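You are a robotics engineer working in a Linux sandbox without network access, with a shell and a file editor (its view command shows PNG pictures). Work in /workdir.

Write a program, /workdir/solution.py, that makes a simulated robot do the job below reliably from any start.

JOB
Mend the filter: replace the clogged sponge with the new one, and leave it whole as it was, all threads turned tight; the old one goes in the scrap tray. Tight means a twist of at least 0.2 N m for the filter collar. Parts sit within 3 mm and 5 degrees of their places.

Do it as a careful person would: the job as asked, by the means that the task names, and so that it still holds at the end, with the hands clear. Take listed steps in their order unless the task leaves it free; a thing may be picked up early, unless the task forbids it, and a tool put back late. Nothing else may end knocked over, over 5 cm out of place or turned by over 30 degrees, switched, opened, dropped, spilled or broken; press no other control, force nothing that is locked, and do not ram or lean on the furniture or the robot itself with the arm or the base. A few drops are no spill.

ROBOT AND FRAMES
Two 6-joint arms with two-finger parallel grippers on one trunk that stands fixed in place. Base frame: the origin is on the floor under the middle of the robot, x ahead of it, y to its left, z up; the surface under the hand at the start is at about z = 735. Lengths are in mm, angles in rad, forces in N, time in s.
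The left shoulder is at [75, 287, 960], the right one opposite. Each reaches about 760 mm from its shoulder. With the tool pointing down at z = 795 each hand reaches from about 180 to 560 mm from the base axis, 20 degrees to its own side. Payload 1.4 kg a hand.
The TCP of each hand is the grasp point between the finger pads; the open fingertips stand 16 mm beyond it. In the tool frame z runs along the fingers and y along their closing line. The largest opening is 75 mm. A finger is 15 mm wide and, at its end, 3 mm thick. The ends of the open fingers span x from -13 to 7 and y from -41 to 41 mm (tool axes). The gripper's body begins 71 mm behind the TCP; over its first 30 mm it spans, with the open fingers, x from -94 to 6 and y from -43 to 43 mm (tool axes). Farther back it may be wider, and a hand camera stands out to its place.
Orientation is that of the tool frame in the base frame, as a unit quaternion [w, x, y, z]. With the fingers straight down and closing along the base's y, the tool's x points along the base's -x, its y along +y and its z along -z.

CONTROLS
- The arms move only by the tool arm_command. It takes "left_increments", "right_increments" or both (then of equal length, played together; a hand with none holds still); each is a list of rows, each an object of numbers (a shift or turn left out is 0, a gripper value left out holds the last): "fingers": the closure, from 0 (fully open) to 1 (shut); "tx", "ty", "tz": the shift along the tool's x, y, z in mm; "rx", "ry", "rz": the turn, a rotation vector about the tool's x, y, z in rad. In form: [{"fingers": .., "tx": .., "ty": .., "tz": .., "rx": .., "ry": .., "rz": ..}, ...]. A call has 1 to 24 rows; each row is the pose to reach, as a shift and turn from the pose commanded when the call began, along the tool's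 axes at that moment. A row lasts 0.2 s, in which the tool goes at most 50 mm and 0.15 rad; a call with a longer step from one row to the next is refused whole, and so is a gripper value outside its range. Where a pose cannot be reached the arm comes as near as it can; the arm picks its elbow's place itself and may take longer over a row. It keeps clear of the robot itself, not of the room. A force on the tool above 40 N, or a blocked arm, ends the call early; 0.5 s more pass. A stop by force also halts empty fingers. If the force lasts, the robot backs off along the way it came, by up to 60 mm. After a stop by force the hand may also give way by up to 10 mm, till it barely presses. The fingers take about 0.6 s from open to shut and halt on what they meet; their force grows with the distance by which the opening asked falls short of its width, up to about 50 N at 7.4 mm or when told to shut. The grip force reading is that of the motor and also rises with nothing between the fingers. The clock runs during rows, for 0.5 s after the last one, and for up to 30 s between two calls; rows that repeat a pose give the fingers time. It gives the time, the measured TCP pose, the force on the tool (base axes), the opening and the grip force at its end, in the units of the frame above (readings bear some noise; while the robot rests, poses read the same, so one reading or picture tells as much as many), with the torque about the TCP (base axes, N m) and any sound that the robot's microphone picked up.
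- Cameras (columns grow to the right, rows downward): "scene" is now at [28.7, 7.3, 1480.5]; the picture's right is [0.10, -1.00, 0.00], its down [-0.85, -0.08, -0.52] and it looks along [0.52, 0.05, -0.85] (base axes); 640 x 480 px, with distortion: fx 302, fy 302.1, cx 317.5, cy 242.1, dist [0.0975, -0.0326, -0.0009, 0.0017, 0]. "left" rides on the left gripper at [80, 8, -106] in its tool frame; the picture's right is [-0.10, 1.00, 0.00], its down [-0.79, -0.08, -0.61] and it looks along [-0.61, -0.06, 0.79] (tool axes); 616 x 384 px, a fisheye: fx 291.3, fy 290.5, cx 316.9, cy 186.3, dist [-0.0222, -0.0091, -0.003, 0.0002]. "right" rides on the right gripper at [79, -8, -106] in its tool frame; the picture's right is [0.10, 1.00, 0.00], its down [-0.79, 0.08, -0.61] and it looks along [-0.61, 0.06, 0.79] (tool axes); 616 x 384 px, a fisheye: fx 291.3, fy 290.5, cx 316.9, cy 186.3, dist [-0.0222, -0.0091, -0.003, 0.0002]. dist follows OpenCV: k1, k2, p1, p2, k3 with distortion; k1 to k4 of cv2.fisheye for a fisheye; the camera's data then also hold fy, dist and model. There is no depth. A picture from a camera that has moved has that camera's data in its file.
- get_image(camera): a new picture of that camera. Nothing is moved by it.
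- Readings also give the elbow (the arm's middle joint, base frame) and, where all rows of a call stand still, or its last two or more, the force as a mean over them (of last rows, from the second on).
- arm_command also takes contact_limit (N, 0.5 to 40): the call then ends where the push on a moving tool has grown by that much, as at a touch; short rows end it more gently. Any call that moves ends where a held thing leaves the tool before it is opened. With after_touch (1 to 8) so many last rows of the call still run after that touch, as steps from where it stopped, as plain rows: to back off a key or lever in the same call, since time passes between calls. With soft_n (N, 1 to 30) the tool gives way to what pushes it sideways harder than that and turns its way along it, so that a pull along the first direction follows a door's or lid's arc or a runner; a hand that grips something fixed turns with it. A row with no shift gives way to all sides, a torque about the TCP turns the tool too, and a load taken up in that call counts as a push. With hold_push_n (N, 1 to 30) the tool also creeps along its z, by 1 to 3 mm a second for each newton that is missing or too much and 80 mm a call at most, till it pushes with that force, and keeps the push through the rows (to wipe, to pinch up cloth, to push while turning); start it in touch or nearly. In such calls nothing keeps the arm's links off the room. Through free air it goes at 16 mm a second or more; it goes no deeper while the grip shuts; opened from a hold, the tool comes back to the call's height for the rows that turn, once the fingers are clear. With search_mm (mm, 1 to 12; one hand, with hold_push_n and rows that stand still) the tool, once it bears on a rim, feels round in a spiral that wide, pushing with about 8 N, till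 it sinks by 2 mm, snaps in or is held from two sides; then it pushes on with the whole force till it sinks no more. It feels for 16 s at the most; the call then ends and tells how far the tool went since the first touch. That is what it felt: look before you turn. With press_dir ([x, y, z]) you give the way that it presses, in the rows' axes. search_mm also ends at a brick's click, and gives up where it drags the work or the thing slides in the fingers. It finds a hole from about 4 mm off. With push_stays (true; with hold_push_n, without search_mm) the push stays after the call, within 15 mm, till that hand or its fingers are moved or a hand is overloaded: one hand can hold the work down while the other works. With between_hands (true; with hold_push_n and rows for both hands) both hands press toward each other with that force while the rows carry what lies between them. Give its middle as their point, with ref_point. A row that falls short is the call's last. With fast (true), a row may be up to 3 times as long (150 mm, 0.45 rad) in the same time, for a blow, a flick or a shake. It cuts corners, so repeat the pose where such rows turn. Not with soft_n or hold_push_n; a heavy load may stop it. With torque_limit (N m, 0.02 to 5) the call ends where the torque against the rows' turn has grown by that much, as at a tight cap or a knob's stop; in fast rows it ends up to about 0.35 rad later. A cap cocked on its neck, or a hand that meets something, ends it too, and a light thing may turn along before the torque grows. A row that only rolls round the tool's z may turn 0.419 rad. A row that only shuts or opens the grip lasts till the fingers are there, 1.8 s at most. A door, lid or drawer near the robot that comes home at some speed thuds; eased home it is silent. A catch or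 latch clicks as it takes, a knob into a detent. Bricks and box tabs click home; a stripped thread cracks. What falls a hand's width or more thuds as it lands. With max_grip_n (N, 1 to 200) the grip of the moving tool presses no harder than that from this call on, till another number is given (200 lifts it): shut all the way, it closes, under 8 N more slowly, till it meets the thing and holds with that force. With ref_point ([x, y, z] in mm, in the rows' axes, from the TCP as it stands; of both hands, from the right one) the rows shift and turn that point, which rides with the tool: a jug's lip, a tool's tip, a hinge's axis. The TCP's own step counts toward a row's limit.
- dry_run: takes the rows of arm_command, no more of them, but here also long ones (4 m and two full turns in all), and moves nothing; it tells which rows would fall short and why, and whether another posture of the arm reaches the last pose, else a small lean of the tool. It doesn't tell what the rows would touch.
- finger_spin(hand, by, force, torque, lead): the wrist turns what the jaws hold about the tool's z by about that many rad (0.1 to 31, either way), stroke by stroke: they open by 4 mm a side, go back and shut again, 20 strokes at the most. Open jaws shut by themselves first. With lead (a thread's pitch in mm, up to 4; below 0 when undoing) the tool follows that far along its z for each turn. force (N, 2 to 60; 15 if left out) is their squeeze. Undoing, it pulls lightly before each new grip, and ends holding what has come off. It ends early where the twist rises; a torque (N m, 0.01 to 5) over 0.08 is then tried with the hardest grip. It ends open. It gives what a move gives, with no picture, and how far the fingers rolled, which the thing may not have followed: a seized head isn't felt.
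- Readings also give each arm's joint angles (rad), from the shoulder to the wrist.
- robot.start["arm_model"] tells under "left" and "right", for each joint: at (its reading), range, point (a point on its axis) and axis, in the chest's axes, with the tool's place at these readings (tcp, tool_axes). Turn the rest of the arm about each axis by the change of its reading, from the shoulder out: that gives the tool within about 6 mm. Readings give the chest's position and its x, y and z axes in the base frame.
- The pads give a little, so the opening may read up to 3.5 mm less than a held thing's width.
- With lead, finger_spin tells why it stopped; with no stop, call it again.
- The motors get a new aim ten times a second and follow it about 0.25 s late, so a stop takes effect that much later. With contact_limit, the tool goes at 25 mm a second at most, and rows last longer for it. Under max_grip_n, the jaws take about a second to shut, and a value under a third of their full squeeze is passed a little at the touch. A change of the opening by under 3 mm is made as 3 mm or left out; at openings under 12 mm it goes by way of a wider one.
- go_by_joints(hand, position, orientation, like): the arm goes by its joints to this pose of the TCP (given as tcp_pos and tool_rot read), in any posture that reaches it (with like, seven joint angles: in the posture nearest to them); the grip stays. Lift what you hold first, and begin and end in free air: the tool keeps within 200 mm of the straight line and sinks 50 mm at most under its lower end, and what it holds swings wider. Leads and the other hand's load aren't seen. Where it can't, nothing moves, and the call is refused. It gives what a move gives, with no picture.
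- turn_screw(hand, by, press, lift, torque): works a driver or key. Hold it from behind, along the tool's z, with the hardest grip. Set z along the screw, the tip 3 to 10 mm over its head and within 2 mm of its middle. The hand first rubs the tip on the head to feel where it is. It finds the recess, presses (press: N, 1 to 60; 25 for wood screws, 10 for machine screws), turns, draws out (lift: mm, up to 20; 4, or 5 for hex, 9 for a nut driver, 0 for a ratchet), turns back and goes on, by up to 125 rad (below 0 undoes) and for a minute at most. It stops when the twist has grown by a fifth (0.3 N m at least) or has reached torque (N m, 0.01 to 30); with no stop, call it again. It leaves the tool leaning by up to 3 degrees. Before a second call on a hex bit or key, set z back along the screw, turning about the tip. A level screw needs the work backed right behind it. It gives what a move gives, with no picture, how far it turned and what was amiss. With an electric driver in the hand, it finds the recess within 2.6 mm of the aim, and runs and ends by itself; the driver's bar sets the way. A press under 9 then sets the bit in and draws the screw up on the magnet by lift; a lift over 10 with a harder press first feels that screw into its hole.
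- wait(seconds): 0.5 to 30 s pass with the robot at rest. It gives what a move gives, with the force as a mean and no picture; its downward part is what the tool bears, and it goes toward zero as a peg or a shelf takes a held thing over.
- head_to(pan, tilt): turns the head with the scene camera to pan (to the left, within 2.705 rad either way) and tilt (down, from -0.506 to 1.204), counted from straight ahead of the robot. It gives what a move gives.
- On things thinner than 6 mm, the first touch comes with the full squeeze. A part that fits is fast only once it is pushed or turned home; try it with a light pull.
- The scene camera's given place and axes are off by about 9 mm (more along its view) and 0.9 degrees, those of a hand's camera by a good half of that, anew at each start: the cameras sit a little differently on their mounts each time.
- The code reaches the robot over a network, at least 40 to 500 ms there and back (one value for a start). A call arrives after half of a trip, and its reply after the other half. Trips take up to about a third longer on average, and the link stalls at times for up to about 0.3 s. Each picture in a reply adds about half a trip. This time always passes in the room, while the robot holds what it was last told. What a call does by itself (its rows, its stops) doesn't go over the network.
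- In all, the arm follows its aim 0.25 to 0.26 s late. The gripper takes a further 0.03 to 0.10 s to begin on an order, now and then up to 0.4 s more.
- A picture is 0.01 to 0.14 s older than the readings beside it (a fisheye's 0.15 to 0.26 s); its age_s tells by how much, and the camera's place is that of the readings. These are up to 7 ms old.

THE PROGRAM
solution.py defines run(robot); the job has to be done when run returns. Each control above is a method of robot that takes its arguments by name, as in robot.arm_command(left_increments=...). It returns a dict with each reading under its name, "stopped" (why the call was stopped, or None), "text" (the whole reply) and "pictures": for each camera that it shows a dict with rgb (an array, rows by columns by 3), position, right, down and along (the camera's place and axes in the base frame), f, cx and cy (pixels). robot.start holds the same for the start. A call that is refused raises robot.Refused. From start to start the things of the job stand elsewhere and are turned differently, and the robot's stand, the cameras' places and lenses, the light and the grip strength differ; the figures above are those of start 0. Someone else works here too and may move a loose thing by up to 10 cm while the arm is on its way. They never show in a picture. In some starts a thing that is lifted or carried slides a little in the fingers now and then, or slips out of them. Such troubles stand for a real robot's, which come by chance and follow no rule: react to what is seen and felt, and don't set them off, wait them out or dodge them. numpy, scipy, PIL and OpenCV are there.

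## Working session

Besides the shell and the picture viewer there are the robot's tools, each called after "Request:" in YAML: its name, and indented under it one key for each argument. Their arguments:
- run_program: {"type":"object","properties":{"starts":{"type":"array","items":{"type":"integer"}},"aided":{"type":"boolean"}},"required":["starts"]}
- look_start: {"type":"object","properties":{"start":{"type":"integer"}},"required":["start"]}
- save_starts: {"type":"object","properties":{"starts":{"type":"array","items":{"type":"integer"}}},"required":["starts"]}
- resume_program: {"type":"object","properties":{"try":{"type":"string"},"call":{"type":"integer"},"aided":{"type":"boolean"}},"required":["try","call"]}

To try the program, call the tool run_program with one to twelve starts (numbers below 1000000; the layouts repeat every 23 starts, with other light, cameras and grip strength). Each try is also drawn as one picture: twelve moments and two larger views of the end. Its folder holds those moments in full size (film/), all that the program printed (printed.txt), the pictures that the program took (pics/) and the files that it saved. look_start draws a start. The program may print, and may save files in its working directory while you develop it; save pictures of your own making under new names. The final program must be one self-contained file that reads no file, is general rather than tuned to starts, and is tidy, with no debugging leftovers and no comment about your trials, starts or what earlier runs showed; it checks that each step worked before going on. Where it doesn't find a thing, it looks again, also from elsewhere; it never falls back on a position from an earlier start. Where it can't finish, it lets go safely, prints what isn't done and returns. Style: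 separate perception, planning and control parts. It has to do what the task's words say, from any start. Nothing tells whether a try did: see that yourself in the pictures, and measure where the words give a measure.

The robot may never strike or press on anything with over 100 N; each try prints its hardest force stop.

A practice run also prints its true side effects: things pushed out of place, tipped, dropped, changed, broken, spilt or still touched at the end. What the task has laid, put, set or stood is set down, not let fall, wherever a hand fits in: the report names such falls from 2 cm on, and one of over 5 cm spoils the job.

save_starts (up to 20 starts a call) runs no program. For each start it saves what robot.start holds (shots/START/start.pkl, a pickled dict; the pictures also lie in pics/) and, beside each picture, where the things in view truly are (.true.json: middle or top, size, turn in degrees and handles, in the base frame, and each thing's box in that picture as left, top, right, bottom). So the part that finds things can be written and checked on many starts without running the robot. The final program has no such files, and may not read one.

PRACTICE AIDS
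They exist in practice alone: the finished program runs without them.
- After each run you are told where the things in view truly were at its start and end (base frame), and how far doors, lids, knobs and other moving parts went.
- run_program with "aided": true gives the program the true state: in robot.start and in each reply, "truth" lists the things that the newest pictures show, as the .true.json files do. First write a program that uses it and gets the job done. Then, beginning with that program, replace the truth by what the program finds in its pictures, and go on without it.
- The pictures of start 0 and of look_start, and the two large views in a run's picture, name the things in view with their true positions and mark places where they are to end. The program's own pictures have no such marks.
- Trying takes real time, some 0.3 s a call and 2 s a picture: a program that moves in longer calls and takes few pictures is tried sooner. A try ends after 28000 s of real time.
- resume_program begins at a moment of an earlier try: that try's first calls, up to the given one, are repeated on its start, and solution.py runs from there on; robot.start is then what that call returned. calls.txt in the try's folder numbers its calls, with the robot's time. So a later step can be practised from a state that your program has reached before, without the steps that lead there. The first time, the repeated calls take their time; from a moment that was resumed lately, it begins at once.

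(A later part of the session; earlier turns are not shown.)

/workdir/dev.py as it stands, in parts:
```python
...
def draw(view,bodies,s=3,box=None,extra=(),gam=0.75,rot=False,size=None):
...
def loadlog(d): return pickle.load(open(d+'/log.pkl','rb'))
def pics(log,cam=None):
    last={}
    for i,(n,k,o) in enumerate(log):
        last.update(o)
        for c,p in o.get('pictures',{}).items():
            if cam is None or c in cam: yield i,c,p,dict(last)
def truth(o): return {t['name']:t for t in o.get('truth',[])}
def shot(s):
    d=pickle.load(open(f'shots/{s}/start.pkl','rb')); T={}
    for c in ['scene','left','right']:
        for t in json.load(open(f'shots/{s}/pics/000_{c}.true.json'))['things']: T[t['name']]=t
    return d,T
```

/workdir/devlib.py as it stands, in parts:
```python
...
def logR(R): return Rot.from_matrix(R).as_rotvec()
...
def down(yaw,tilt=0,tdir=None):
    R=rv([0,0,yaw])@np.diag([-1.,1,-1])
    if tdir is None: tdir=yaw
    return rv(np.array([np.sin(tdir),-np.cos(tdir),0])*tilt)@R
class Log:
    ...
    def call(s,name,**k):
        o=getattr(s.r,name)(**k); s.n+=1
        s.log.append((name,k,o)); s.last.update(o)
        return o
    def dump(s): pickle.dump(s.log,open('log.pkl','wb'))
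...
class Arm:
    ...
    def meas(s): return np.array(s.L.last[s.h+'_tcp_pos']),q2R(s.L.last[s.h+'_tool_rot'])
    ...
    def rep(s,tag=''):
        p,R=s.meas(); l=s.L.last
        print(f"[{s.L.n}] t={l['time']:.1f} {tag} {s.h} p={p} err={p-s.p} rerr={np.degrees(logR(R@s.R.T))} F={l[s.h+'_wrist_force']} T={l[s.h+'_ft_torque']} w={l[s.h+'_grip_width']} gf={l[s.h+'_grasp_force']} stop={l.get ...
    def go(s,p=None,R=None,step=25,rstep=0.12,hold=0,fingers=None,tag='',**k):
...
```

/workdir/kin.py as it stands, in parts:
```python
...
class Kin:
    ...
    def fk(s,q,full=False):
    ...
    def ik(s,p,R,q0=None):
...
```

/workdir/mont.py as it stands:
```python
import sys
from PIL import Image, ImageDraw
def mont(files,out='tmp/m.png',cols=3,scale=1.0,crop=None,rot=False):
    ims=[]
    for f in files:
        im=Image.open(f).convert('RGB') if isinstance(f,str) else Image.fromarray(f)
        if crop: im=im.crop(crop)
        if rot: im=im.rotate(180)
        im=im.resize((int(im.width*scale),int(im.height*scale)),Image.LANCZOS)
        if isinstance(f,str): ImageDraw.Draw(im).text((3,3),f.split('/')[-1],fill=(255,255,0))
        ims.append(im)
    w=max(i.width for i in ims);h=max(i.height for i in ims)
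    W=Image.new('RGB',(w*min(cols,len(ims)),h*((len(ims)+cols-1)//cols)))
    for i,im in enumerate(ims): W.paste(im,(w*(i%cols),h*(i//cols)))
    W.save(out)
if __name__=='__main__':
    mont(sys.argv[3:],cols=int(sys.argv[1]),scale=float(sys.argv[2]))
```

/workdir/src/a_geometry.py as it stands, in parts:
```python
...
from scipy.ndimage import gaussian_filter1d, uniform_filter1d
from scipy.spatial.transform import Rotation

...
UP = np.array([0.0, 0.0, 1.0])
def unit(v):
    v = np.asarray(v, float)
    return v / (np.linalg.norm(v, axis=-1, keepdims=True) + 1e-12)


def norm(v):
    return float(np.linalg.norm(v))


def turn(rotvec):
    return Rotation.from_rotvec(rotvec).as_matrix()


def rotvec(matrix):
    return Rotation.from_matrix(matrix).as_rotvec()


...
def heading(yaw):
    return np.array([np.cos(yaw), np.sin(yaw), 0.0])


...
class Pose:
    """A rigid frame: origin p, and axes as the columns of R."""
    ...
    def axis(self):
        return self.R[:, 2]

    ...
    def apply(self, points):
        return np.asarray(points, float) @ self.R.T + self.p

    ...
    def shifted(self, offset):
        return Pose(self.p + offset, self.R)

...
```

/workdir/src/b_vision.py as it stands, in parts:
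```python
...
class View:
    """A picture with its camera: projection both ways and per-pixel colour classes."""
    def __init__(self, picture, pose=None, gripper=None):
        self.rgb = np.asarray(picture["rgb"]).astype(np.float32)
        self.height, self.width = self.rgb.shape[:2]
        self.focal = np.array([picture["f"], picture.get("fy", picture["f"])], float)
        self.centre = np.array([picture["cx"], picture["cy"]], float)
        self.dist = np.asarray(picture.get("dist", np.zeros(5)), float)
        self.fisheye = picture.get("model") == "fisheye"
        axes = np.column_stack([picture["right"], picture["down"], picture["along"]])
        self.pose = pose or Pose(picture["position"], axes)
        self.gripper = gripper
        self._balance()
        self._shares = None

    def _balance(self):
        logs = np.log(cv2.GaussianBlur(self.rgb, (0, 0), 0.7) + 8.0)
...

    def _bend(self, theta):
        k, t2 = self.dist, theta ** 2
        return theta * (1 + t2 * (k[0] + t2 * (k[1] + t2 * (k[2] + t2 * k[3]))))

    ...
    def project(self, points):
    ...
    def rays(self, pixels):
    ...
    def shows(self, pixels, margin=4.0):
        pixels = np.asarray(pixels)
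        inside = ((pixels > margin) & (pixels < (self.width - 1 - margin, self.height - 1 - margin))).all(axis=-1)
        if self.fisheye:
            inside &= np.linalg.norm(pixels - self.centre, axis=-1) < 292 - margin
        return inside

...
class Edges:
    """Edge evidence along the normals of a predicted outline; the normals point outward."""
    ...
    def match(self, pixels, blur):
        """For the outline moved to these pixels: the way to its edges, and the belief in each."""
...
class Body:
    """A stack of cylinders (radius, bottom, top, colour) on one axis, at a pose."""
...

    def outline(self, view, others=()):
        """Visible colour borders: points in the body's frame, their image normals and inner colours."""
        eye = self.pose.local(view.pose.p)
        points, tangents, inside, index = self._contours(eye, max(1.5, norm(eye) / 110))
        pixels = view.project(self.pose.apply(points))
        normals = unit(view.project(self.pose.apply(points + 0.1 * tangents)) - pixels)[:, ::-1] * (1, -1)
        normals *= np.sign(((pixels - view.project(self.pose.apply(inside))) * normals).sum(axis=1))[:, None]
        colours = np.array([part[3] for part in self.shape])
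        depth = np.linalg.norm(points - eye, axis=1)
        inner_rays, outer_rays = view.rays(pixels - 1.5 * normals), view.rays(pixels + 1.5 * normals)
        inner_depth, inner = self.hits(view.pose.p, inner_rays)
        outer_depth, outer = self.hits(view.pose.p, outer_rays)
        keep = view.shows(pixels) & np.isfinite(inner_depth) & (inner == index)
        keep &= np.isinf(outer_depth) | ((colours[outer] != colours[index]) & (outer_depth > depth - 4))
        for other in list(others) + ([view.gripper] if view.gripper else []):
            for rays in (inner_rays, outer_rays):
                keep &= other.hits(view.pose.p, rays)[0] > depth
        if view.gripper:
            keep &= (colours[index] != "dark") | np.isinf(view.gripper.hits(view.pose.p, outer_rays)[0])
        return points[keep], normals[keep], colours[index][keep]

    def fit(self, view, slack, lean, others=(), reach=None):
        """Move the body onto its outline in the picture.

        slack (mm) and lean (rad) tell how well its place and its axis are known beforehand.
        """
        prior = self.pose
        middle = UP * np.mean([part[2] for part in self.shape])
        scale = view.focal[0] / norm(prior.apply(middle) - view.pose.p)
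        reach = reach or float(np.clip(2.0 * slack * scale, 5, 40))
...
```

```bash
cd /workdir; cat > tmp/t3.py <<'EOF'
from dev import *
from scipy.optimize import least_squares
from scipy.sparse import lil_matrix
def mount(h):
    s=1 if h=='left' else -1
    R=np.array([[-0.0976*s,0.9952,0],[-0.7873,-0.0772*s,-0.6117],[-0.6088,-0.0597*s,0.7911]]).T
    return Pose([79.5,8*s,-105.9],Rotation.from_matrix(R).as_matrix())
# xf, t0, ztip, t1, z1, t2(at -40), xb0, xb1 (at -25)
th0=np.array([4.5,2,17,6.5,-9,18,-6,-40,0,0])
def outline(th,w):
    xf,t0,zt,t1,z1,t2,xb0,xb1,dt,dx=th
    P=[];T=[];
    for s in (-1,1):
        V=np.array([(xf,t2+s*dt,-38),(xf,t1,z1),(xf,t0,zt),(xf,0,zt),(xb0,0,zt),(xb1+s*dx,0,-22)])
        V=V*(1,s,1)+(0,s*w/2,0)
        for k,fs in enumerate([np.linspace(0.05,.9,10),np.linspace(.1,.9,10),[.4,.5,.6],[.3,.5,.7],np.linspace(.1,1,12)]):
            if k>=3 and w<40: continue
            for f in fs: P.append(V[k]+f*(V[k+1]-V[k])); T.append(s*unit(V[k+1]-V[k]))
    return np.array(P),np.array(T)
def setcam(v,h,x):
    m=mount(h); v.pose=Pose(m.p+x[:3],turn(x[3:]/200)@m.R)
data=[];cams=[]
for s in range(26):
    d,T=shot(s)
    for h in ('left','right'): cams.append((s,h)); data.append([len(cams)-1,View(d['pictures'][h]),75])
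for s in (0,19):
    for i,c,p,o in pics(loadlog(f'runs/005_start{s}'),('left','right')):
        if 0<i<30:
            w=o[c+'_grip_width']; print(w,end=' ')
            data.append([cams.index((s,c)),View(p),75 if w>74 else w])
X=np.zeros((len(cams),6)); th=th0.copy()
def edges(v,w,reach):
    P,T=outline(th,w); px=v.project(P); n=unit(v.project(P+.1*T)-px)[:,::-1]*(-1,1)
    return P,Edges(v,px,n,np.array(['dark']*len(P)),reach)
for ci,v,w in data[:52]:
    setcam(v,cams[ci][1],X[ci]); P,E=edges(v,w,30)
    g=np.arange(-12,12.1,1.5); G=np.array(np.meshgrid(g,g,g)).reshape(3,-1).T
    sc=E.match(v.project(P[None]-G[:,None]),2.0)[1].mean(1)-0.0003*(G**2).sum(1); X[ci,:3]=G[sc.argmax()]
for blur in (2.5,2,1.5,1.2,1,1):
    obs=[]
    for ci,v,w in data:
        setcam(v,cams[ci][1],X[ci]); P,E=edges(v,w,7); m,b=E.match(E.pixels,blur); obs.append((E.pixels+E.normals*m[:,None],E.normals,b))
    def res(z):
        t=z[:10]; x=z[10:].reshape(-1,6); r=[]
        for (ci,v,w),(tg,n,b) in zip(data,obs):
            setcam(v,cams[ci][1],x[ci]); r.append(((v.project(outline(t,w)[0])-tg)*n).sum(1)*np.sqrt(b)/1.0)
        return np.r_[np.concatenate(r),(x/[3,3,3,1.1,1.1,1.1]).ravel(),(t-th0)/10]
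    n=len(res(np.r_[th,X.ravel()])); S=lil_matrix((n,10+X.size)); S[:,:10]=1; k=0
    for (ci,v,w),o in zip(data,obs): S[k:k+len(o[2]),10+6*ci:16+6*ci]=1; k+=len(o[2])
    for j in range(X.size): S[k+j,10+j]=1
    z=np.r_[th,X.ravel()]
    from scipy.optimize._numdiff import approx_derivative
    for it in range(2):
        J=approx_derivative(res,z,method='2-point',abs_step=1e-3,sparsity=S.tocsr()).toarray(); z=z-np.linalg.solve(J.T@J,J.T@res(z))
    th=z[:10];X=z[10:].reshape(-1,6)
    print(blur,th,np.sqrt(np.mean(res(z)[:k]**2)))
print(np.sqrt(np.diag(np.linalg.inv(J.T@J)))[:16])
print(X.mean(0),X.std(0)); print(np.array([o[2].mean() for o in obs])); print(X[:8]); print(np.linalg.norm(X[:,:3],axis=1))
ims=[]
for ci,v,w in [data[i] for i in (0,5,9,52,54,56)]:
    setcam(v,cams[ci][1],X[ci]); ims.append(draw(v,[],s=2,box=(170,130,470,290),extra=[v.project(outline(th,w)[0])]))
mont(ims)
EOF
time ./py tmp/t3.py
```

```text
75.0 58.0 45.1 23.0 0.0 75.0 58.0 45.1 23.0 0.0 74.9 58.0 45.0 22.9 0.0 74.9 58.0 45.0 22.9 0.0 2.5 [  5.96   2.18  15.54   6.99 -11.44  18.02  -8.21 -34.33   0.06   0.08] 0.5042456080301845
2 [  5.88   2.27  15.4    7.03 -11.64  18.    -8.53 -34.17   0.07   0.03] 0.44048976578179383
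1.5 [  5.83   2.32  15.47   7.05 -11.58  18.05  -8.49 -34.12   0.07   0.  ] 0.4051931203151844
1.2 [  5.78   2.34  15.51   7.08 -11.53  18.09  -8.42 -34.1    0.07  -0.01] 0.3895289364344693
1 [  5.73   2.36  15.54   7.1  -11.5   18.13  -8.36 -34.09   0.07  -0.01] 0.3754024612794787
1 [  5.71   2.37  15.55   7.11 -11.48  18.15  -8.33 -34.09   0.07  -0.01] 0.3740994549494722
[0.43 0.05 0.43 0.08 0.48 0.19 0.46 0.52 0.05 0.15 0.48 0.33 0.52 0.35 0.51 0.41]
[-0.01  0.38  0.01 -0.3   0.25  0.09] [3.63 2.62 4.57 0.87 0.65 0.54]
[0.84 0.81 0.81 0.83 0.83 0.86 0.86 0.82 0.81 0.79 0.86 0.86 0.86 0.78 0.81 0.82 0.81 0.83 0.83 0.78 0.85 0.83 0.86 0.75 0.83 0.83 0.79 0.84 0.81 0.8  0.85 0.84 0.82 0.85 0.84 0.85 0.8  0.8  0.79
 0.78 0.85 0.81 0.84 0.84 0.83 0.84 0.84 0.84 0.75 0.73 0.84 0.85 0.74 0.72 0.79 0.82 0.73 0.81 0.81 0.81 0.86 0.69 0.79 0.78 0.79 0.74 0.67 0.78 0.8  0.79 0.84 0.74]
[[ 3.43 -1.91 -2.56 -0.61  0.83  0.13]
 [-3.27  1.6   8.23  1.27  0.26  0.58]
 [-0.97 -1.09  1.94 -0.73  1.02  0.51]
 [-0.32  1.9  -2.41  0.92  0.94 -1.2 ]
 [-3.54 -0.41  4.32  0.03  1.22 -0.02]
 [ 2.03  3.59  5.52  0.44  0.82 -1.12]
 [ 3.38 -1.76  2.63  0.46  0.42 -0.09]
 [ 4.62  0.05 -0.44  0.21  1.04 -0.43]]
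[ 4.69  9.    2.43  3.08  5.6   6.89  4.63  4.65  6.11  7.96  4.38  8.94  5.05  3.2   6.38  8.57  8.01  5.53  8.54  1.3   4.55  3.57  4.78  6.29  8.34  7.17  4.57 11.58  5.52  3.04  9.58  4.56  4.46
  7.56  3.02  4.1   7.7   2.66  5.39  8.09 10.79  5.01  7.52  8.95  7.2   4.56  6.05  4.76  7.64  9.73  3.1   3.8 ]
real	0m24.334s
user	0m22.077s
sys	0m1.620s
```

```bash
cd /workdir; cat > solution.py <<'EOF'
import sys; sys.path.insert(0,'/workdir')
from devlib import *
import devlib
from kin import Kin
Arm.rep=lambda s,t='':None
def run(robot):
    L=Log(robot)
    try: main(L)
    finally: L.dump()
I=[0,1,3,4,5,6]
def main(L):
    st=L.r.start
    l=Arm(L,'left'); r=Arm(L,'right')
    r.go([300,-300,950],down(0.2),hold=2)
    a=l
    c=np.array([440,150,900.]); R0=down(-0.5,0.3)
    a.go(c+[-100,0,80],R0,hold=2); a.go(c,R0)
    K=Kin(st['arm_model'][a.h],np.array(st['chest position']))
    b=np.array([8,21,0,-22,22,16,14])/1000
    rng=np.random.default_rng(0)
    def play(qs):
        rows=[]
        for q in qs:
            p,R=K.fk(q); rows.append(dict(zip(('tx','ty','tz','rx','ry','rz'),map(float,np.r_[a.R.T@(p-a.p),logR(a.R.T@R)]))))
        o=L.call('arm_command',left_increments=rows); a.p,a.R=p,R
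        return K.ik(*a.meas(),np.array(o['left_joint angles']))[0]
    pats={'none':[0,0],'d1':[1.6,-1.4,1.2,-1.1,1,-.9,.8,-.7,0],'d2':[1.5,1.5,-1.3,-1.3,1.1,1.1,-1,-1,.8,.8,-.7,-.7,0],'d3':[1.2,-1.2,1.2,-1.2,1.2,-1.2,1.2,-1.2,0],'d4':[2.2,-2,1.8,-1.65,1.5,-1.4,1.3,-1.2,1.1,-1,0],'d5':[1.6,-1.6,1.6,-1.6,1.6,-1.6,.8,0],'one':[-2.5,-2.5,-1,0,1,1,1,0]}
    q=np.array(L.last['left_joint angles'])
    for n,pat in pats.items():
        E=[];P=[];t=L.last['time']
        for k in range(10):
            p=c+rng.uniform(-10,10,3); qt,_=K.ik(p,R0,q)
            q=play([qt]+[qt+b*f for f in pat]); E.append(1000*(q-qt)[I]); P.append(a.meas()[0]-p)
        print(n,np.mean(E,0).round(0),np.std(E,0).round(1),np.mean(P,0).round(1),np.std(P,0).round(1),round((L.last['time']-t)/10,1))
EOF
```

```text
(no output)
```

Request:
run_program:
  starts: [0,11]
  aided: true

```text
start 0: the program ran to its end; ended at 182 s after 73 calls; force stops 0; side effects: none; picture: runs/006_start0/film.png
truly, at the start (base frame, mm): filter foot middle [433.0, 51.0, 805.0], turned -52.0 degrees; new sponge middle [517.0, -157.0, 769.0], turned 90.0 degrees; filter collar middle [433.0, 51.0, 842.0], turned -52.0 degrees; lift tube middle [433.0, 51.0, 895.0], turned -52.0 degrees; clogged sponge middle [433.0, 51.0, 809.0], turned -52.0 degrees; airlift scrap top [553.0, 227.0, 748.0], turned -90.0 degrees; scrap tray middle [553.0, 227.0, 755.0], turned -90.0 degrees; filter work board middle [601.0, 47.0, 739.0], turned -90.0 degrees
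truly, at the end (base frame, mm): filter foot middle [433.0, 51.0, 805.0], turned -52.0 degrees; new sponge middle [517.0, -157.0, 769.0], turned 90.0 degrees; filter collar middle [433.0, 51.0, 842.0], turned -52.0 degrees; lift tube middle [433.0, 51.0, 895.0], turned -52.0 degrees; clogged sponge middle [433.0, 51.0, 809.0], turned -52.0 degrees; airlift scrap top [553.0, 227.0, 748.0], turned -90.0 degrees; scrap tray middle [553.0, 227.0, 755.0], turned -90.0 degrees; filter work board middle [601.0, 47.0, 739.0], turned -90.0 degrees; filter leaflet middle [760.0, 45.0, 877.0], turned -90.0 degrees
none [ 4. -3. 12. -2. 14.  5.] [ 5.4 23.5 15.9 16.   3.3  7.9] [-2.5  1.7 -2. ] [4.5 2.6 5.4] 1.2
d1 [ 0.  1.  1. -1.  5.  1.] [ 3.5 11.3  2.1  6.7  3.   4.1] [ 0.   0.7 -0.7] [1.9 1.5 4.6] 2.6
d2 [-0.  7.  8. -4.  2. -0.] [0.7 3.6 4.1 2.6 0.5 1.5] [-1.7  1.1 -4.9] [0.7 0.5 1.7] 3.4
d3 [-0.  9.  3. -1.  1. -1.] [ 2.5 12.2  3.5  6.5  2.8  4. ] [-1.2  0.7 -4.4] [1.3 1.  4.8] 2.6
d4 [ 1.  6.  4. -3.  4.  1.] [ 2.2 11.   2.8  4.2  1.6  2.8] [-0.7  0.5 -3.2] [1.6 0.7 4.5] 3.0
d5 [ 1.  5.  5. -4.  2.  0.] [ 2.5 11.8  4.   4.1  2.6  3.2] [-0.9  0.5 -3.3] [1.4 1.  4.7] 2.4
one [-2. -4.  2.  1.  0. -1.] [0.8 1.8 2.2 2.1 1.6 2.4] [-0.1  1.1  1.1] [0.4 0.2 0.7] 2.4

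start 11: the program ran to its end; ended at 182 s after 73 calls; force stops 0; side effects: none; picture: runs/006_start11/film.png
truly, at the start (base frame, mm): filter foot middle [462.0, 46.0, 805.0], turned -170.0 degrees; new sponge middle [414.0, -244.0, 769.0], turned -84.0 degrees; filter collar middle [462.0, 46.0, 842.0], turned -170.0 degrees; lift tube middle [462.0, 46.0, 895.0], turned -170.0 degrees; clogged sponge middle [462.0, 46.0, 809.0], turned -170.0 degrees; airlift scrap top [680.0, 76.0, 748.0], turned -134.0 degrees; filter work board middle [590.0, -88.0, 739.0], turned -134.0 degrees
truly, at the end (base frame, mm): filter foot middle [462.0, 46.0, 805.0], turned -170.0 degrees; new sponge middle [414.0, -244.0, 769.0], turned -84.0 degrees; filter collar middle [462.0, 46.0, 842.0], turned -170.0 degrees; lift tube middle [462.0, 46.0, 895.0], turned -170.0 degrees; clogged sponge middle [462.0, 46.0, 809.0], turned -170.0 degrees; airlift scrap top [680.0, 76.0, 748.0], turned -134.0 degrees; scrap tray middle [680.0, 76.0, 755.0], turned -134.0 degrees; filter work board middle [590.0, -88.0, 739.0], turned -134.0 degrees; filter leaflet middle [704.0, -198.0, 877.0], turned -134.0 degrees
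none [-1.  2.  4.  2. 18.  3.] [ 5.9 24.9 17.8 19.3  3.7 11. ] [-0.4  3.7 -1.9] [4.8 2.4 5.6] 1.2
d1 [ 0.  2.  2.  2. 10. -0.] [ 2.9 13.1  3.7 10.1  3.8  6.4] [-0.6  1.9 -1.3] [2.5 1.4 5.1] 2.6
d2 [-1.  8.  7. -2.  2.  0.] [0.7 4.7 4.1 1.8 3.4 2.9] [-2.   1.4 -5.2] [1.1 0.6 2. ] 3.4
d3 [ 0.  9.  5.  0.  2. -2.] [ 2.7 13.6  5.5 10.6  3.4  6. ] [-1.8  1.1 -4.7] [2.4 1.4 5.4] 2.6
d4 [ 0.  6.  6. -1.  2.  0.] [1.9 8.7 4.7 8.8 2.8 4.6] [-1.7  0.8 -3.7] [2.2 0.9 3.8] 3.0
d5 [ 0.  4.  6. -4.  2.  1.] [ 1.6 12.1  5.8  7.8  3.6  4.4] [-1.1  0.6 -3.2] [2.  0.9 4.1] 2.4
one [-1. -6.  4. -3. -7. -5.] [1.  2.6 4.7 3.5 1.7 2.2] [-0.2 -0.4  1.5] [0.6 0.5 0.5] 2.4
```

```bash
cd /workdir; python3 - <<'EOF'
s=open('src/a_geometry.py').read()
s=s.replace("return Rotation.from_rotvec(rotvec).as_matrix()","return cv2.Rodrigues(np.array(vector, float))[0]").replace("def turn(rotvec)","def turn(vector)")
s=s.replace("from scipy.spatial.transform import Rotation","from scipy.spatial import ConvexHull\nfrom scipy.spatial.transform import Rotation")
open('src/a_geometry.py','w').write(s)
EOF
cat > src/c_gripper.py <<'EOF'


# =============================================================================
# Perception: the gripper as its own camera sees it
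# =============================================================================

FULL_OPENING = 75.0
TIP_REACH = 16.0  # the fingertips stand this far beyond the TCP
# Outline of a finger from its camera, in tool axes with y from the pad: outer edge, tip, back edge.
FINGER_OUTLINE = np.array([(6, 18.2, -37.5), (6, 7.1, -11), (6, 2.4, 16), (6, 0, 16), (-8, 0, 16), (-33.8, 0, -21.5)])
FINGER_PIECES = (
    [(x, y, z) for z, back, thick in ((17, -9, 3.4), (-11, -28, 8.2)) for x in (7, back) for y in (-0.7, thick)],
    [(x, y, z) for z, back, thick in ((-11, -28, 8.2), (-45, -52, 23), (-66, -70, 26))
     for x in (7, back) for y in (-0.7, thick)],
)
GRIPPER_BODY = [(x, y, z) for x in (-94, 7) for y in (-43, 43) for z in (-110, -58)]


class Gripper:
    """The fingers and their body as convex pieces, for telling what they hide."""

    def __init__(self, tool, opening):
        self.pose = tool
        pieces = [(np.array(piece, float) + (0, opening / 2, 0)) * (1, side, 1)
                  for piece in FINGER_PIECES for side in (-1, 1)]
        self.planes = [ConvexHull(piece).equations for piece in pieces + [GRIPPER_BODY]]

    def hits(self, origin, rays):
        start, local = self.pose.local(origin), rays @ self.pose.R
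        depth = np.full(len(rays), np.inf)
        for planes in self.planes:
            speed = local @ planes[:, :3].T
            speed[np.abs(speed) < 1e-9] = 1e-9
            t = -(planes[:, :3] @ start + planes[:, 3]) / speed
            enter = np.where(speed < 0, t, -np.inf).max(axis=1)
            leave = np.where(speed > 0, t, np.inf).min(axis=1)
            depth = np.minimum(depth, np.where((enter <= leave) & (enter > 0), enter, np.inf))
        return depth, None


def finger_outline(opening):
    """Points on the outline of both fingers, with tangents that run the same way round each."""
    shares = (np.linspace(0.05, 0.9, 10), np.linspace(0.1, 0.9, 10), (0.4, 0.5, 0.6), (0.3, 0.5, 0.7),
              np.linspace(0.1, 1.0, 12))
    points, tangents = [], []
    for side in (-1, 1):
        corners = (FINGER_OUTLINE + (0, opening / 2, 0)) * (1, side, 1)
        for start, end, along in list(zip(corners, corners[1:], shares))[:5 if opening > 40 else 3]:
            points += [start + share * (end - start) for share in along]
            tangents += [side * unit(end - start)] * len(along)
    return np.array(points), np.array(tangents)


def calibrate_mount(nominal, shots):
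    """The camera's true pose on the gripper, from pictures of the fingers: [(picture, opening)].

    Returns the pose and the share of the fingers' outline that was found.
    """
    views = [(View(picture, nominal), *finger_outline(opening)) for picture, opening in shots]

    def mount(error):
        return Pose(nominal.p + error[:3], turn(error[3:] / 200) @ nominal.R)

    def project(error):
        for view, _, _ in views:
            view.pose = mount(error)
        return [view.project(points) for view, points, _ in views]

    def evidence(error, reach):
        found = []
        for (view, points, tangents), pixels in zip(views, project(error)):
            normals = unit(view.project(points + 0.1 * tangents) - pixels)[:, ::-1] * (-1, 1)
            found.append(Edges(view, pixels, normals, np.full(len(points), "dark"), reach))
        return found

    steps = np.arange(-13.5, 13.6, 1.5)
    grid = np.stack(np.meshgrid(steps, steps, steps), axis=-1).reshape(-1, 3)
    score = np.mean([edges.match(view.project(points[None] - grid[:, None]), 2.0)[1].mean(axis=1)
                     for edges, (view, points, _) in zip(evidence(np.zeros(6), 34), views)], axis=0)
    error = np.r_[grid[np.argmax(score - 0.0003 * (grid ** 2).sum(axis=1))], 0, 0, 0]
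    stiffness = np.diag(np.array([4.0, 4.0, 4.0, 1.1, 1.1, 1.1]) ** -2)
    for blur in (2.5, 2.0, 1.5, 1.2, 1.0, 1.0):
        found = evidence(error, 7)
        miss, belief = map(np.concatenate, zip(*[edges.match(edges.pixels, blur) for edges in found]))
        jacobian = np.column_stack([
            np.concatenate([((pixels - edges.pixels) * edges.normals).sum(axis=1) / 0.1
                            for pixels, edges in zip(project(error + 0.1 * e), found)]) for e in np.eye(6)])
        weighted = jacobian.T * belief
        error += np.linalg.solve(weighted @ jacobian + stiffness, weighted @ miss - stiffness @ error)
    return mount(error), float(belief.mean())
EOF
cat > tmp/arm0.py <<'EOF'
class Kinematics:
    """An arm's chain of joints, from the robot's own description of it."""

    def __init__(self, model, chest):
        self.used = [i for i, (low, high) in enumerate(model["range"]) if high > low]
        self.home = np.array(model["at"])[self.used]
        self.limits = np.array(model["range"])[self.used]
        self.points = chest.apply(np.array(model["point"])[self.used])
        self.axes = unit(np.array(model["axis"])[self.used]) @ chest.R.T
        self.tool = chest * Pose(model["tcp"], Rotation.from_matrix(np.array(model["tool_axes"]).T).as_matrix())
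        self.shoulder = self.points[0]

    def chain(self, q):
        """The tool's pose, and a point on each joint's axis and that axis."""
        R, shift = np.eye(3), np.zeros(3)
        points, axes = np.empty((6, 3)), np.empty((6, 3))
        for i in range(6):
            points[i], axes[i] = R @ self.points[i] + shift, R @ self.axes[i]
            R = R @ turn(self.axes[i] * (q[i] - self.home[i]))
            shift = points[i] - R @ self.points[i]
        return Pose(shift, R) * self.tool, points, axes

    def forward(self, q):
        return self.chain(q)[0]

    def inverse(self, pose, seed, margin=0.0):
        """Joint angles that come nearest to the pose, and the miss (mm, with 200 mm to a rad)."""
        q = np.array(seed, float)
        low, high = self.limits[:, 0] + margin, self.limits[:, 1] - margin
        for _ in range(30):
            tool, points, axes = self.chain(q)
            miss = np.r_[pose.p - tool.p, 200 * rotvec(pose.R @ tool.R.T)]
            if norm(miss) < 0.02:
                break
            jacobian = np.vstack([np.cross(axes, tool.p - points).T, 200 * axes.T])
            step = jacobian.T @ np.linalg.solve(jacobian @ jacobian.T + 30 * np.eye(6), miss)
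            moved = np.clip(q + step * min(1.0, 0.5 / np.abs(step).max()), low, high)
            if np.abs(moved - q).max() < 1e-5:
                break
            q = moved
        return q, norm(miss)
EOF
cat > solution.py <<'EOF'
import sys,os; sys.path.insert(0,'/workdir')
from devlib import Log, Arm, down, q2R
Arm.rep=lambda s,t='':None
import numpy as np
for f in ('src/a_geometry.py','tmp/arm0.py'): exec(open('/workdir/'+f).read())
def run(robot):
    L=Log(robot)
    try: main(L)
    finally: L.dump()
def main(L):
    st=L.r.start
    F=np.array([t for t in st['truth'] if t['name']=='filter foot'][0]['centre'])*(1,1,0)
    arms=dict(left=Arm(L,'left'),right=Arm(L,'right'))
    rng=np.random.default_rng(1)
    b=np.array([8,21,-22,22,16,14])/1000
    for h,s in (('left',1),('right',-1)): arms[h].go([260,s*330,1000],down(0,0.2))
    for h,s in (('left',1),('right',-1)):
        a=arms[h]; K=Kinematics(st['arm_model'][h],Pose(st['chest position']))
        d=F-K.shoulder; az=np.arctan2(d[1],d[0]); q=np.array(L.last[h+'_joint angles'])[K.used]
        def play(qs):
            for i in range(0,len(qs),24):
                rows=[]
                for x in qs[i:i+24]:
                    T=K.forward(x); rows.append(dict(zip(('tx','ty','tz','rx','ry','rz'),map(float,np.r_[a.R.T@(T.p-a.p),rotvec(a.R.T@T.R)]))))
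                o=L.call('arm_command',**{h+'_increments':rows}); a.p,a.R=T.p,T.R
                if o['stopped']: print(o['stopped'])
        k=0
        while k<16:
            if k<8:
                p=F+UP*rng.uniform(985,1010)-heading(az)*rng.uniform(0,120)+heading(az+1.57)*rng.uniform(-30,30); R=down(az+rng.uniform(-1.3,1.3),rng.uniform(0,.5),az)
            elif k<10:
                p=F+UP*rng.uniform(960,990)-heading(az)*rng.uniform(140,180); R=down(az+rng.uniform(-.3,.3),rng.uniform(0,.4),az)
            else:
                p=F+UP*rng.uniform(850,900)-heading(az+rng.uniform(-.3,.3))*rng.uniform(130,180); R=down(az+rng.uniform(-.4,.4)*(k<13)+(k>=13)*s*1.4,rng.uniform(0.3,.9),az)
            qt,e=K.inverse(Pose(p,R),q,0.08)
            if e>1: continue
            k+=1
            n=int(np.abs(qt-q).sum()/0.1)+2
            sg=rng.choice([-1,1],6)*np.abs(b)
            play([q+(qt-q)*i/n for i in range(1,n+1)]+[qt+sg*f for f in (-2.5,-2.5,-1,0,1,1,1,0,0)]); q=qt
            L.call('get_image',camera=h); L.log[-1][1]['sg']=np.sign(sg)
        a.go(a.p+[0,0,100]); a.go([260,s*330,1000],down(0,0.2))
    L.call('get_image',camera='scene')
EOF
```

```text
(no output)
```

Request:
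run_program:
  starts: [0,19,12]
  aided: true

```text
start 0: the program crashed; ended at 34 s after 12 calls; force stops 0; side effects: none; picture: runs/007_start0/film.png
truly, at the start (base frame, mm): filter foot middle [433.0, 51.0, 805.0], turned -52.0 degrees; new sponge middle [517.0, -157.0, 769.0], turned 90.0 degrees; filter collar middle [433.0, 51.0, 842.0], turned -52.0 degrees; lift tube middle [433.0, 51.0, 895.0], turned -52.0 degrees; clogged sponge middle [433.0, 51.0, 809.0], turned -52.0 degrees; airlift scrap top [553.0, 227.0, 748.0], turned -90.0 degrees; scrap tray middle [553.0, 227.0, 755.0], turned -90.0 degrees; filter work board middle [601.0, 47.0, 739.0], turned -90.0 degrees
truly, at the end (base frame, mm): filter foot middle [433.0, 51.0, 805.0], turned -52.0 degrees; new sponge middle [517.0, -157.0, 769.0], turned 90.0 degrees; filter collar middle [433.0, 51.0, 842.0], turned -52.0 degrees; lift tube middle [433.0, 51.0, 895.0], turned -52.0 degrees; clogged sponge middle [433.0, 51.0, 809.0], turned -52.0 degrees; airlift scrap top [553.0, 227.0, 748.0], turned -90.0 degrees; scrap tray middle [553.0, 227.0, 755.0], turned -90.0 degrees; filter work board middle [601.0, 47.0, 739.0], turned -90.0 degrees; filter leaflet middle [760.0, 45.0, 877.0], turned -90.0 degrees
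Traceback (most recent call last):
  File "solution.py", line 8, in run
    try: main(L)
         ~~~~^^^
  File "solution.py", line 40, in main
    play([q+(qt-q)*i/n for i in range(1,n+1)]+[qt+sg*f for f in (-2.5,-2.5,-1,0,1,1,1,0,0)]); q=qt
    ~~~~^^^^^^^^^^^^^^^^^^^^^^^^^^^^^^^^^^^^^^^^^^^^^^^^^^^^^^^^^^^^^^^^^^^^^^^^^^^^^^^^^^^^
  File "solution.py", line 25, in play
    o=L.call('arm_command',**{h+'_increments':rows}); a.p,a.R=T.p,T.R
  File "/workdir/devlib.py", line 15, in call
    o=getattr(s.r,name)(**k); s.n+=1
Refused: row 15 steps farther than a row can; nothing moved

start 19: the program crashed; ended at 22 s after 7 calls; force stops 0; side effects: none; picture: runs/007_start19/film.png
truly, at the start (base frame, mm): filter foot middle [445.0, -1.0, 805.0], turned -85.0 degrees; new sponge middle [507.0, -145.0, 769.0], turned 133.0 degrees; filter collar middle [445.0, -1.0, 842.0], turned -85.0 degrees; lift tube middle [445.0, -1.0, 895.0], turned -85.0 degrees; clogged sponge middle [445.0, -1.0, 809.0], turned -85.0 degrees; airlift scrap top [446.0, 182.0, 748.0], turned -87.0 degrees; scrap tray middle [446.0, 182.0, 755.0], turned -87.0 degrees; filter work board middle [506.0, 6.0, 739.0], turned -87.0 degrees; filter leaflet middle [664.0, 15.0, 877.0], turned -87.0 degrees
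truly, at the end (base frame, mm): filter foot middle [445.0, -1.0, 805.0], turned -85.0 degrees; new sponge middle [507.0, -145.0, 769.0], turned 133.0 degrees; filter collar middle [445.0, -1.0, 842.0], turned -85.0 degrees; lift tube middle [445.0, -1.0, 895.0], turned -85.0 degrees; clogged sponge middle [445.0, -1.0, 809.0], turned -85.0 degrees; airlift scrap top [446.0, 182.0, 748.0], turned -87.0 degrees; filter work board middle [506.0, 6.0, 739.0], turned -87.0 degrees; scrap tray middle [446.0, 182.0, 755.0], turned -87.0 degrees; filter leaflet middle [664.0, 15.0, 877.0], turned -87.0 degrees
Traceback (most recent call last):
  File "solution.py", line 8, in run
    try: main(L)
         ~~~~^^^
  File "solution.py", line 40, in main
    play([q+(qt-q)*i/n for i in range(1,n+1)]+[qt+sg*f for f in (-2.5,-2.5,-1,0,1,1,1,0,0)]); q=qt
    ~~~~^^^^^^^^^^^^^^^^^^^^^^^^^^^^^^^^^^^^^^^^^^^^^^^^^^^^^^^^^^^^^^^^^^^^^^^^^^^^^^^^^^^^
  File "solution.py", line 25, in play
    o=L.call('arm_command',**{h+'_increments':rows}); a.p,a.R=T.p,T.R
  File "/workdir/devlib.py", line 15, in call
    o=getattr(s.r,name)(**k); s.n+=1
Refused: row 7 steps farther than a row can; nothing moved

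start 12: the program crashed; ended at 34 s after 12 calls; force stops 0; side effects: none; picture: runs/007_start12/film.png
truly, at the start (base frame, mm): filter foot middle [382.0, -12.0, 805.0], turned -135.0 degrees; new sponge middle [538.0, -122.0, 769.0], turned 40.0 degrees; filter collar middle [382.0, -12.0, 842.0], turned -135.0 degrees; lift tube middle [382.0, -12.0, 895.0], turned -135.0 degrees; clogged sponge middle [382.0, -12.0, 809.0], turned -135.0 degrees; airlift scrap top [500.0, 149.0, 748.0], turned -90.0 degrees; scrap tray middle [500.0, 149.0, 755.0], turned -90.0 degrees; filter work board middle [550.0, -31.0, 739.0], turned -90.0 degrees
truly, at the end (base frame, mm): filter foot middle [382.0, -12.0, 805.0], turned -135.0 degrees; new sponge middle [538.0, -122.0, 769.0], turned 40.0 degrees; filter collar middle [382.0, -12.0, 842.0], turned -135.0 degrees; lift tube middle [382.0, -12.0, 895.0], turned -135.0 degrees; clogged sponge middle [382.0, -12.0, 809.0], turned -135.0 degrees; airlift scrap top [500.0, 149.0, 748.0], turned -90.0 degrees; scrap tray middle [500.0, 149.0, 755.0], turned -90.0 degrees; filter work board middle [550.0, -31.0, 739.0], turned -90.0 degrees; filter leaflet middle [709.0, -31.0, 877.0], turned -90.0 degrees
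Traceback (most recent call last):
  File "solution.py", line 8, in run
    try: main(L)
         ~~~~^^^
  File "solution.py", line 40, in main
    play([q+(qt-q)*i/n for i in range(1,n+1)]+[qt+sg*f for f in (-2.5,-2.5,-1,0,1,1,1,0,0)]); q=qt
    ~~~~^^^^^^^^^^^^^^^^^^^^^^^^^^^^^^^^^^^^^^^^^^^^^^^^^^^^^^^^^^^^^^^^^^^^^^^^^^^^^^^^^^^^
  File "solution.py", line 25, in play
    o=L.call('arm_command',**{h+'_increments':rows}); a.p,a.R=T.p,T.R
  File "/workdir/devlib.py", line 15, in call
    o=getattr(s.r,name)(**k); s.n+=1
Refused: row 15 steps farther than a row can; nothing moved
```

```bash
cd /workdir; sed -i 's/for f in (-2.5,-2.5,-1,0,1,1,1,0,0)/for f in (-1.2,-2.5,-2.5,-1.2,0,1,1,1,0,0)/' solution.py
```

```text
(no output)
```

Request:
run_program:
  starts: [0,19,12]
  aided: true

```text
start 0: the program ran to its end; ended at 224 s after 91 calls; force stops 0; side effects: none; picture: runs/008_start0/film.png
truly, at the start (base frame, mm): filter foot middle [433.0, 51.0, 805.0], turned -52.0 degrees; new sponge middle [517.0, -157.0, 769.0], turned 90.0 degrees; filter collar middle [433.0, 51.0, 842.0], turned -52.0 degrees; lift tube middle [433.0, 51.0, 895.0], turned -52.0 degrees; clogged sponge middle [433.0, 51.0, 809.0], turned -52.0 degrees; airlift scrap top [553.0, 227.0, 748.0], turned -90.0 degrees; scrap tray middle [553.0, 227.0, 755.0], turned -90.0 degrees; filter work board middle [601.0, 47.0, 739.0], turned -90.0 degrees
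truly, at the end (base frame, mm): filter foot middle [433.0, 51.0, 805.0], turned -52.0 degrees; new sponge middle [517.0, -157.0, 769.0], turned 90.0 degrees; filter collar middle [433.0, 51.0, 842.0], turned -52.0 degrees; lift tube middle [433.0, 51.0, 895.0], turned -52.0 degrees; clogged sponge middle [433.0, 51.0, 809.0], turned -52.0 degrees; airlift scrap top [553.0, 227.0, 748.0], turned -90.0 degrees; scrap tray middle [553.0, 227.0, 755.0], turned -90.0 degrees
truly, parts that move: red gift box front wall turns from 90 (shut) to 0 (open) degrees: 0 at the start, 0 to 0 on the way, 0 at the end; red gift box right front ear turns from 90 (shut) to 0 (open) degrees: -0 at the start, -0 to -0 on the way, -0 at the end

start 19: the program ran to its end; ended at 259 s after 92 calls; force stops 0; side effects: none; picture: runs/008_start19/film.png
truly, at the start (base frame, mm): filter foot middle [445.0, -1.0, 805.0], turned -85.0 degrees; new sponge middle [507.0, -145.0, 769.0], turned 133.0 degrees; filter collar middle [445.0, -1.0, 842.0], turned -85.0 degrees; lift tube middle [445.0, -1.0, 895.0], turned -85.0 degrees; clogged sponge middle [445.0, -1.0, 809.0], turned -85.0 degrees; airlift scrap top [446.0, 182.0, 748.0], turned -87.0 degrees; scrap tray middle [446.0, 182.0, 755.0], turned -87.0 degrees; filter work board middle [506.0, 6.0, 739.0], turned -87.0 degrees; filter leaflet middle [664.0, 15.0, 877.0], turned -87.0 degrees
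truly, at the end (base frame, mm): filter foot middle [445.0, -1.0, 805.0], turned -85.0 degrees; new sponge middle [507.0, -145.0, 769.0], turned 133.0 degrees; filter collar middle [445.0, -1.0, 842.0], turned -85.0 degrees; lift tube middle [445.0, -1.0, 895.0], turned -85.0 degrees; clogged sponge middle [445.0, -1.0, 809.0], turned -85.0 degrees; airlift scrap top [446.0, 182.0, 748.0], turned -87.0 degrees; scrap tray middle [446.0, 182.0, 755.0], turned -87.0 degrees

start 12: the program ran to its end; ended at 207 s after 85 calls; force stops 0; side effects: none; picture: runs/008_start12/film.png
truly, at the start (base frame, mm): filter foot middle [382.0, -12.0, 805.0], turned -135.0 degrees; new sponge middle [538.0, -122.0, 769.0], turned 40.0 degrees; filter collar middle [382.0, -12.0, 842.0], turned -135.0 degrees; lift tube middle [382.0, -12.0, 895.0], turned -135.0 degrees; clogged sponge middle [382.0, -12.0, 809.0], turned -135.0 degrees; airlift scrap top [500.0, 149.0, 748.0], turned -90.0 degrees; scrap tray middle [500.0, 149.0, 755.0], turned -90.0 degrees; filter work board middle [550.0, -31.0, 739.0], turned -90.0 degrees
truly, at the end (base frame, mm): filter foot middle [382.0, -12.0, 805.0], turned -135.0 degrees; new sponge middle [538.0, -122.0, 769.0], turned 40.0 degrees; filter collar middle [382.0, -12.0, 842.0], turned -135.0 degrees; lift tube middle [382.0, -12.0, 895.0], turned -135.0 degrees; clogged sponge middle [382.0, -12.0, 809.0], turned -135.0 degrees; airlift scrap top [500.0, 149.0, 748.0], turned -90.0 degrees; scrap tray middle [500.0, 149.0, 755.0], turned -90.0 degrees
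```

```bash
cd /workdir; python3 - <<'EOF'
s=open('src/b_vision.py').read()
s=s.replace('''    def _bend(self, theta):''','''    def clear(self):
        """Per pixel, whether it shows the room rather than the gripper or the lens's border."""
        if self._clear is None:
            grid = np.stack(np.meshgrid(np.arange(1.5, self.width, 4), np.arange(1.5, self.height, 4)), axis=-1)
            free = self.shows(grid, 0.0)
            if self.gripper:
                free &= np.isinf(self.gripper.hits(self.pose.p, self.rays(grid.reshape(-1, 2)))[0]).reshape(free.shape)
            self._clear = cv2.resize(free.astype(np.float32), (self.width, self.height)) > 0.6
        return self._clear

    def _bend(self, theta):''')
s=s.replace("self._shares = None\n\n    def _balance","self._shares = self._clear = None\n\n    def _balance")
s=s.replace('''    def outline(self, view, others=()):''','''    def outline(self, view, others=(), masked=True):''')
s=s.replace('''        for other in list(others) + ([view.gripper] if view.gripper else []):''','''        gripper = view.gripper if masked else None
        for other in list(others) + ([gripper] if gripper else []):''')
s=s.replace('''        if view.gripper:
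            keep &= (colours[index] != "dark") | np.isinf(view.gripper.hits(view.pose.p, outer_rays)[0])''','''        if gripper:
            keep &= (colours[index] != "dark") | np.isinf(gripper.hits(view.pose.p, outer_rays)[0])''')
s=s.replace('''    def fit(self, view, slack, lean,''','''    def acquire(self, view, slack):
        """Slide the body across the picture, by up to slack mm, to where its colours lie."""
        points, normals, colours = self.outline(view, masked=False)
        if len(points) < 12:
            return self
        middle = self.pose.apply(points.mean(axis=0))
        pixels = view.project(self.pose.apply(points))
        reach = int(np.clip(slack * view.focal[0] / norm(middle - view.pose.p), 2, 120))
        score = np.zeros((2 * reach + 1, 2 * reach + 1), np.float32)
        pad = reach + 8
        for name in set(colours):
            share = np.pad(cv2.GaussianBlur(view.share(name) * view.clear(), (0, 0), 2.0), pad)
            rows = colours == name
            for sign, weight in ((-1, 1.0), (1, -0.7)):
                for u, v in np.rint(pixels[rows] + 3 * sign * normals[rows]).astype(int) + pad - reach:
                    score += weight * share[v:v + 2 * reach + 1, u:u + 2 * reach + 1]
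        shift = np.array(np.unravel_index(score.argmax(), score.shape))[::-1] - reach
        start = view.project(middle)
        was, now = view.rays(np.array([start, start + shift]))
        self.pose = self.pose.shifted((now - was) * norm(middle - view.pose.p))
        return self

    def fit(self, view, slack, lean,''')
open('src/b_vision.py','w').write(s)
EOF
cat >> dev.py <<'EOF'
def toolpose(o,h):
    q=o[h+'_tool_rot']; return Pose(o[h+'_tcp_pos'],Rotation.from_quat([*q[1:],q[0]]).as_matrix())
def nominal(h):
    s=1 if h=='left' else -1
    R=np.array([[-0.0976*s,0.9952,0],[-0.7873,-0.0772*s,-0.6117],[-0.6088,-0.0597*s,0.7911]]).T
    return Pose([79.5,8*s,-105.9],Rotation.from_matrix(R).as_matrix())
def campose(p): return Pose(p['position'],Rotation.from_matrix(np.column_stack([p['right'],p['down'],p['along']])).as_matrix())
EOF
cat > tmp/t4.py <<'EOF'
from dev import *
SH=[(55,0,13,'dark'),(31,13,40,'dark'),(29,40,90,'brown'),(22,90,106,'green'),(15.5,108,128,'pale'),(11,128,193,'pale')]
out={};ims=[]
for s in (0,19,12):
    log=loadlog(f'runs/008_start{s}'); F=np.array(truth(log[0][2])['filter foot']['centre'])-(0,0,61)
    for h in ('left','right'):
        P=list(pics(log,(h,)))
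        M,ql=calibrate_mount(nominal(h),[(p,75) for i,c,p,o in P[:3]])
        D=np.array([toolpose(o,h).local(p['position']) for i,c,p,o in P])
        print(s,h,M.p-nominal(h).p,round(ql,2),'cam-in-tool',D.mean(0),D.std(0))
        L=[]
        for i,c,p,o in P[1:]:
            tool=campose(p)*nominal(h).inverse()
            v=View(p,tool*M,Gripper(tool,75)); b=Body(SH,Pose(F)).acquire(v,50).fit(v,15,0.07); b.fit(v,5,0.04)
            L.append(dict(p=p,o={k:x for k,x in o.items() if k!='pictures'},tool=tool,M=M,pose=b.pose,q=b.quality,n=b.count,sp=b.spread,sg=log[i][1]['sg'],F=F))
            if s==19: ims.append(draw(v,[b],size=220,rot=True))
        print(np.array([[l['q'],l['n']/100,l['sp']] for l in L]).T)
        out[s,h]=(log[0][2]['arm_model'][h],L)
pickle.dump({k:(m,[{**l,**{a:(l[a].p,l[a].R) for a in ('tool','M','pose')}} for l in L]) for k,(m,L) in out.items()},open('tmp/kd.pkl','wb'))
mont(ims,cols=8)
EOF
time ./py tmp/t4.py
```

```text
0 left [ 4.07 -2.08 -2.64] 0.83 cam-in-tool [  80.52    7.94 -105.86] [0.38 0.78 0.29]
[[0.81 0.77 0.81 0.8  0.79 0.77 0.81 0.81 0.77 0.77 0.73 0.7  0.7  0.71 0.72 0.72]
 [2.22 2.55 2.57 2.51 2.65 2.57 2.5  2.34 2.33 2.27 2.49 2.65 2.7  2.67 3.33 3.25]
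 [1.59 1.31 1.16 1.34 1.21 1.3  1.17 1.37 1.6  1.68 0.93 0.85 0.98 0.88 0.74 0.72]]
0 right [-2.99  1.1   7.84] 0.81 cam-in-tool [  79.16   -7.53 -105.91] [0.29 0.42 0.21]
[[0.79 0.79 0.79 0.81 0.81 0.78 0.79 0.79 0.78 0.78 0.68 0.75 0.73 0.76 0.76 0.73]
 [2.4  2.54 2.05 2.53 2.67 1.92 2.65 2.47 2.53 2.55 3.28 2.24 3.1  3.15 3.24 3.21]
 [1.46 1.31 0.98 1.04 1.12 1.26 1.2  1.19 1.36 1.32 0.72 0.98 0.72 0.72 0.66 0.74]]
19 left [2.52 4.84 2.93] 0.82 cam-in-tool [  79.21    7.66 -105.65] [0.28 0.28 0.24]
[[0.8  0.8  0.81 0.8  0.78 0.79 0.79 0.8  0.78 0.75 0.68 0.74 0.68 0.76 0.69 0.75]
 [2.24 2.7  2.6  2.45 2.03 2.5  2.42 2.5  2.38 2.13 3.01 2.46 3.   3.06 2.87 3.12]
 [1.61 1.11 1.21 1.46 1.01 1.31 1.45 1.41 1.51 1.74 0.88 1.13 0.91 0.81 0.97 0.77]]
19 right [ 6.35  3.33 -5.07] 0.79 cam-in-tool [  79.93   -7.84 -106.51] [0.15 0.35 0.13]
[[0.78 0.79 0.78 0.81 0.78 0.8  0.8  0.81 0.75 0.79 0.73 0.74 0.76 0.74 0.7  0.72]
 [2.54 2.46 2.42 2.09 2.41 2.53 2.63 2.46 2.31 2.14 2.89 2.86 1.61 3.05 3.15 3.16]
 [1.35 1.47 1.5  1.64 1.06 1.36 1.22 0.95 1.67 1.69 0.86 0.8  1.24 0.85 0.8  0.85]]
12 left [ 7.83 -2.54 -2.34] 0.81 cam-in-tool [  79.62    8.36 -105.98] [0.49 0.29 0.15]
[[0.8  0.78 0.78 0.78 0.78 0.78 0.78 0.8  0.78 0.77 0.72 0.68 0.69 0.69 0.69 0.73]
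 [2.39 2.56 2.48 2.53 2.63 2.57 2.49 2.44 2.34 2.27 2.5  2.66 2.79 3.11 3.34 3.22]
 [1.54 1.33 1.2  1.37 1.22 1.3  1.2  1.34 1.59 1.68 0.94 0.86 1.01 0.84 0.79 0.8 ]]
12 right [-3.16  3.22  5.63] 0.82 cam-in-tool [  79.46   -8.14 -106.23] [0.34 0.23 0.14]
[[0.78 0.77 0.77 0.78 0.78 0.79 0.79 0.77 0.77 0.77 0.67 0.73 0.64 0.77 0.65 0.67]
 [2.42 2.49 2.48 2.42 2.52 2.77 2.54 2.53 2.39 2.21 3.07 2.92 3.23 2.36 2.68 3.25]
 [1.48 1.39 1.45 1.44 1.38 1.07 1.   1.37 1.47 1.68 0.79 0.8  0.72 0.92 0.93 0.77]]
real	0m18.044s
user	0m16.454s
sys	0m0.865s
```

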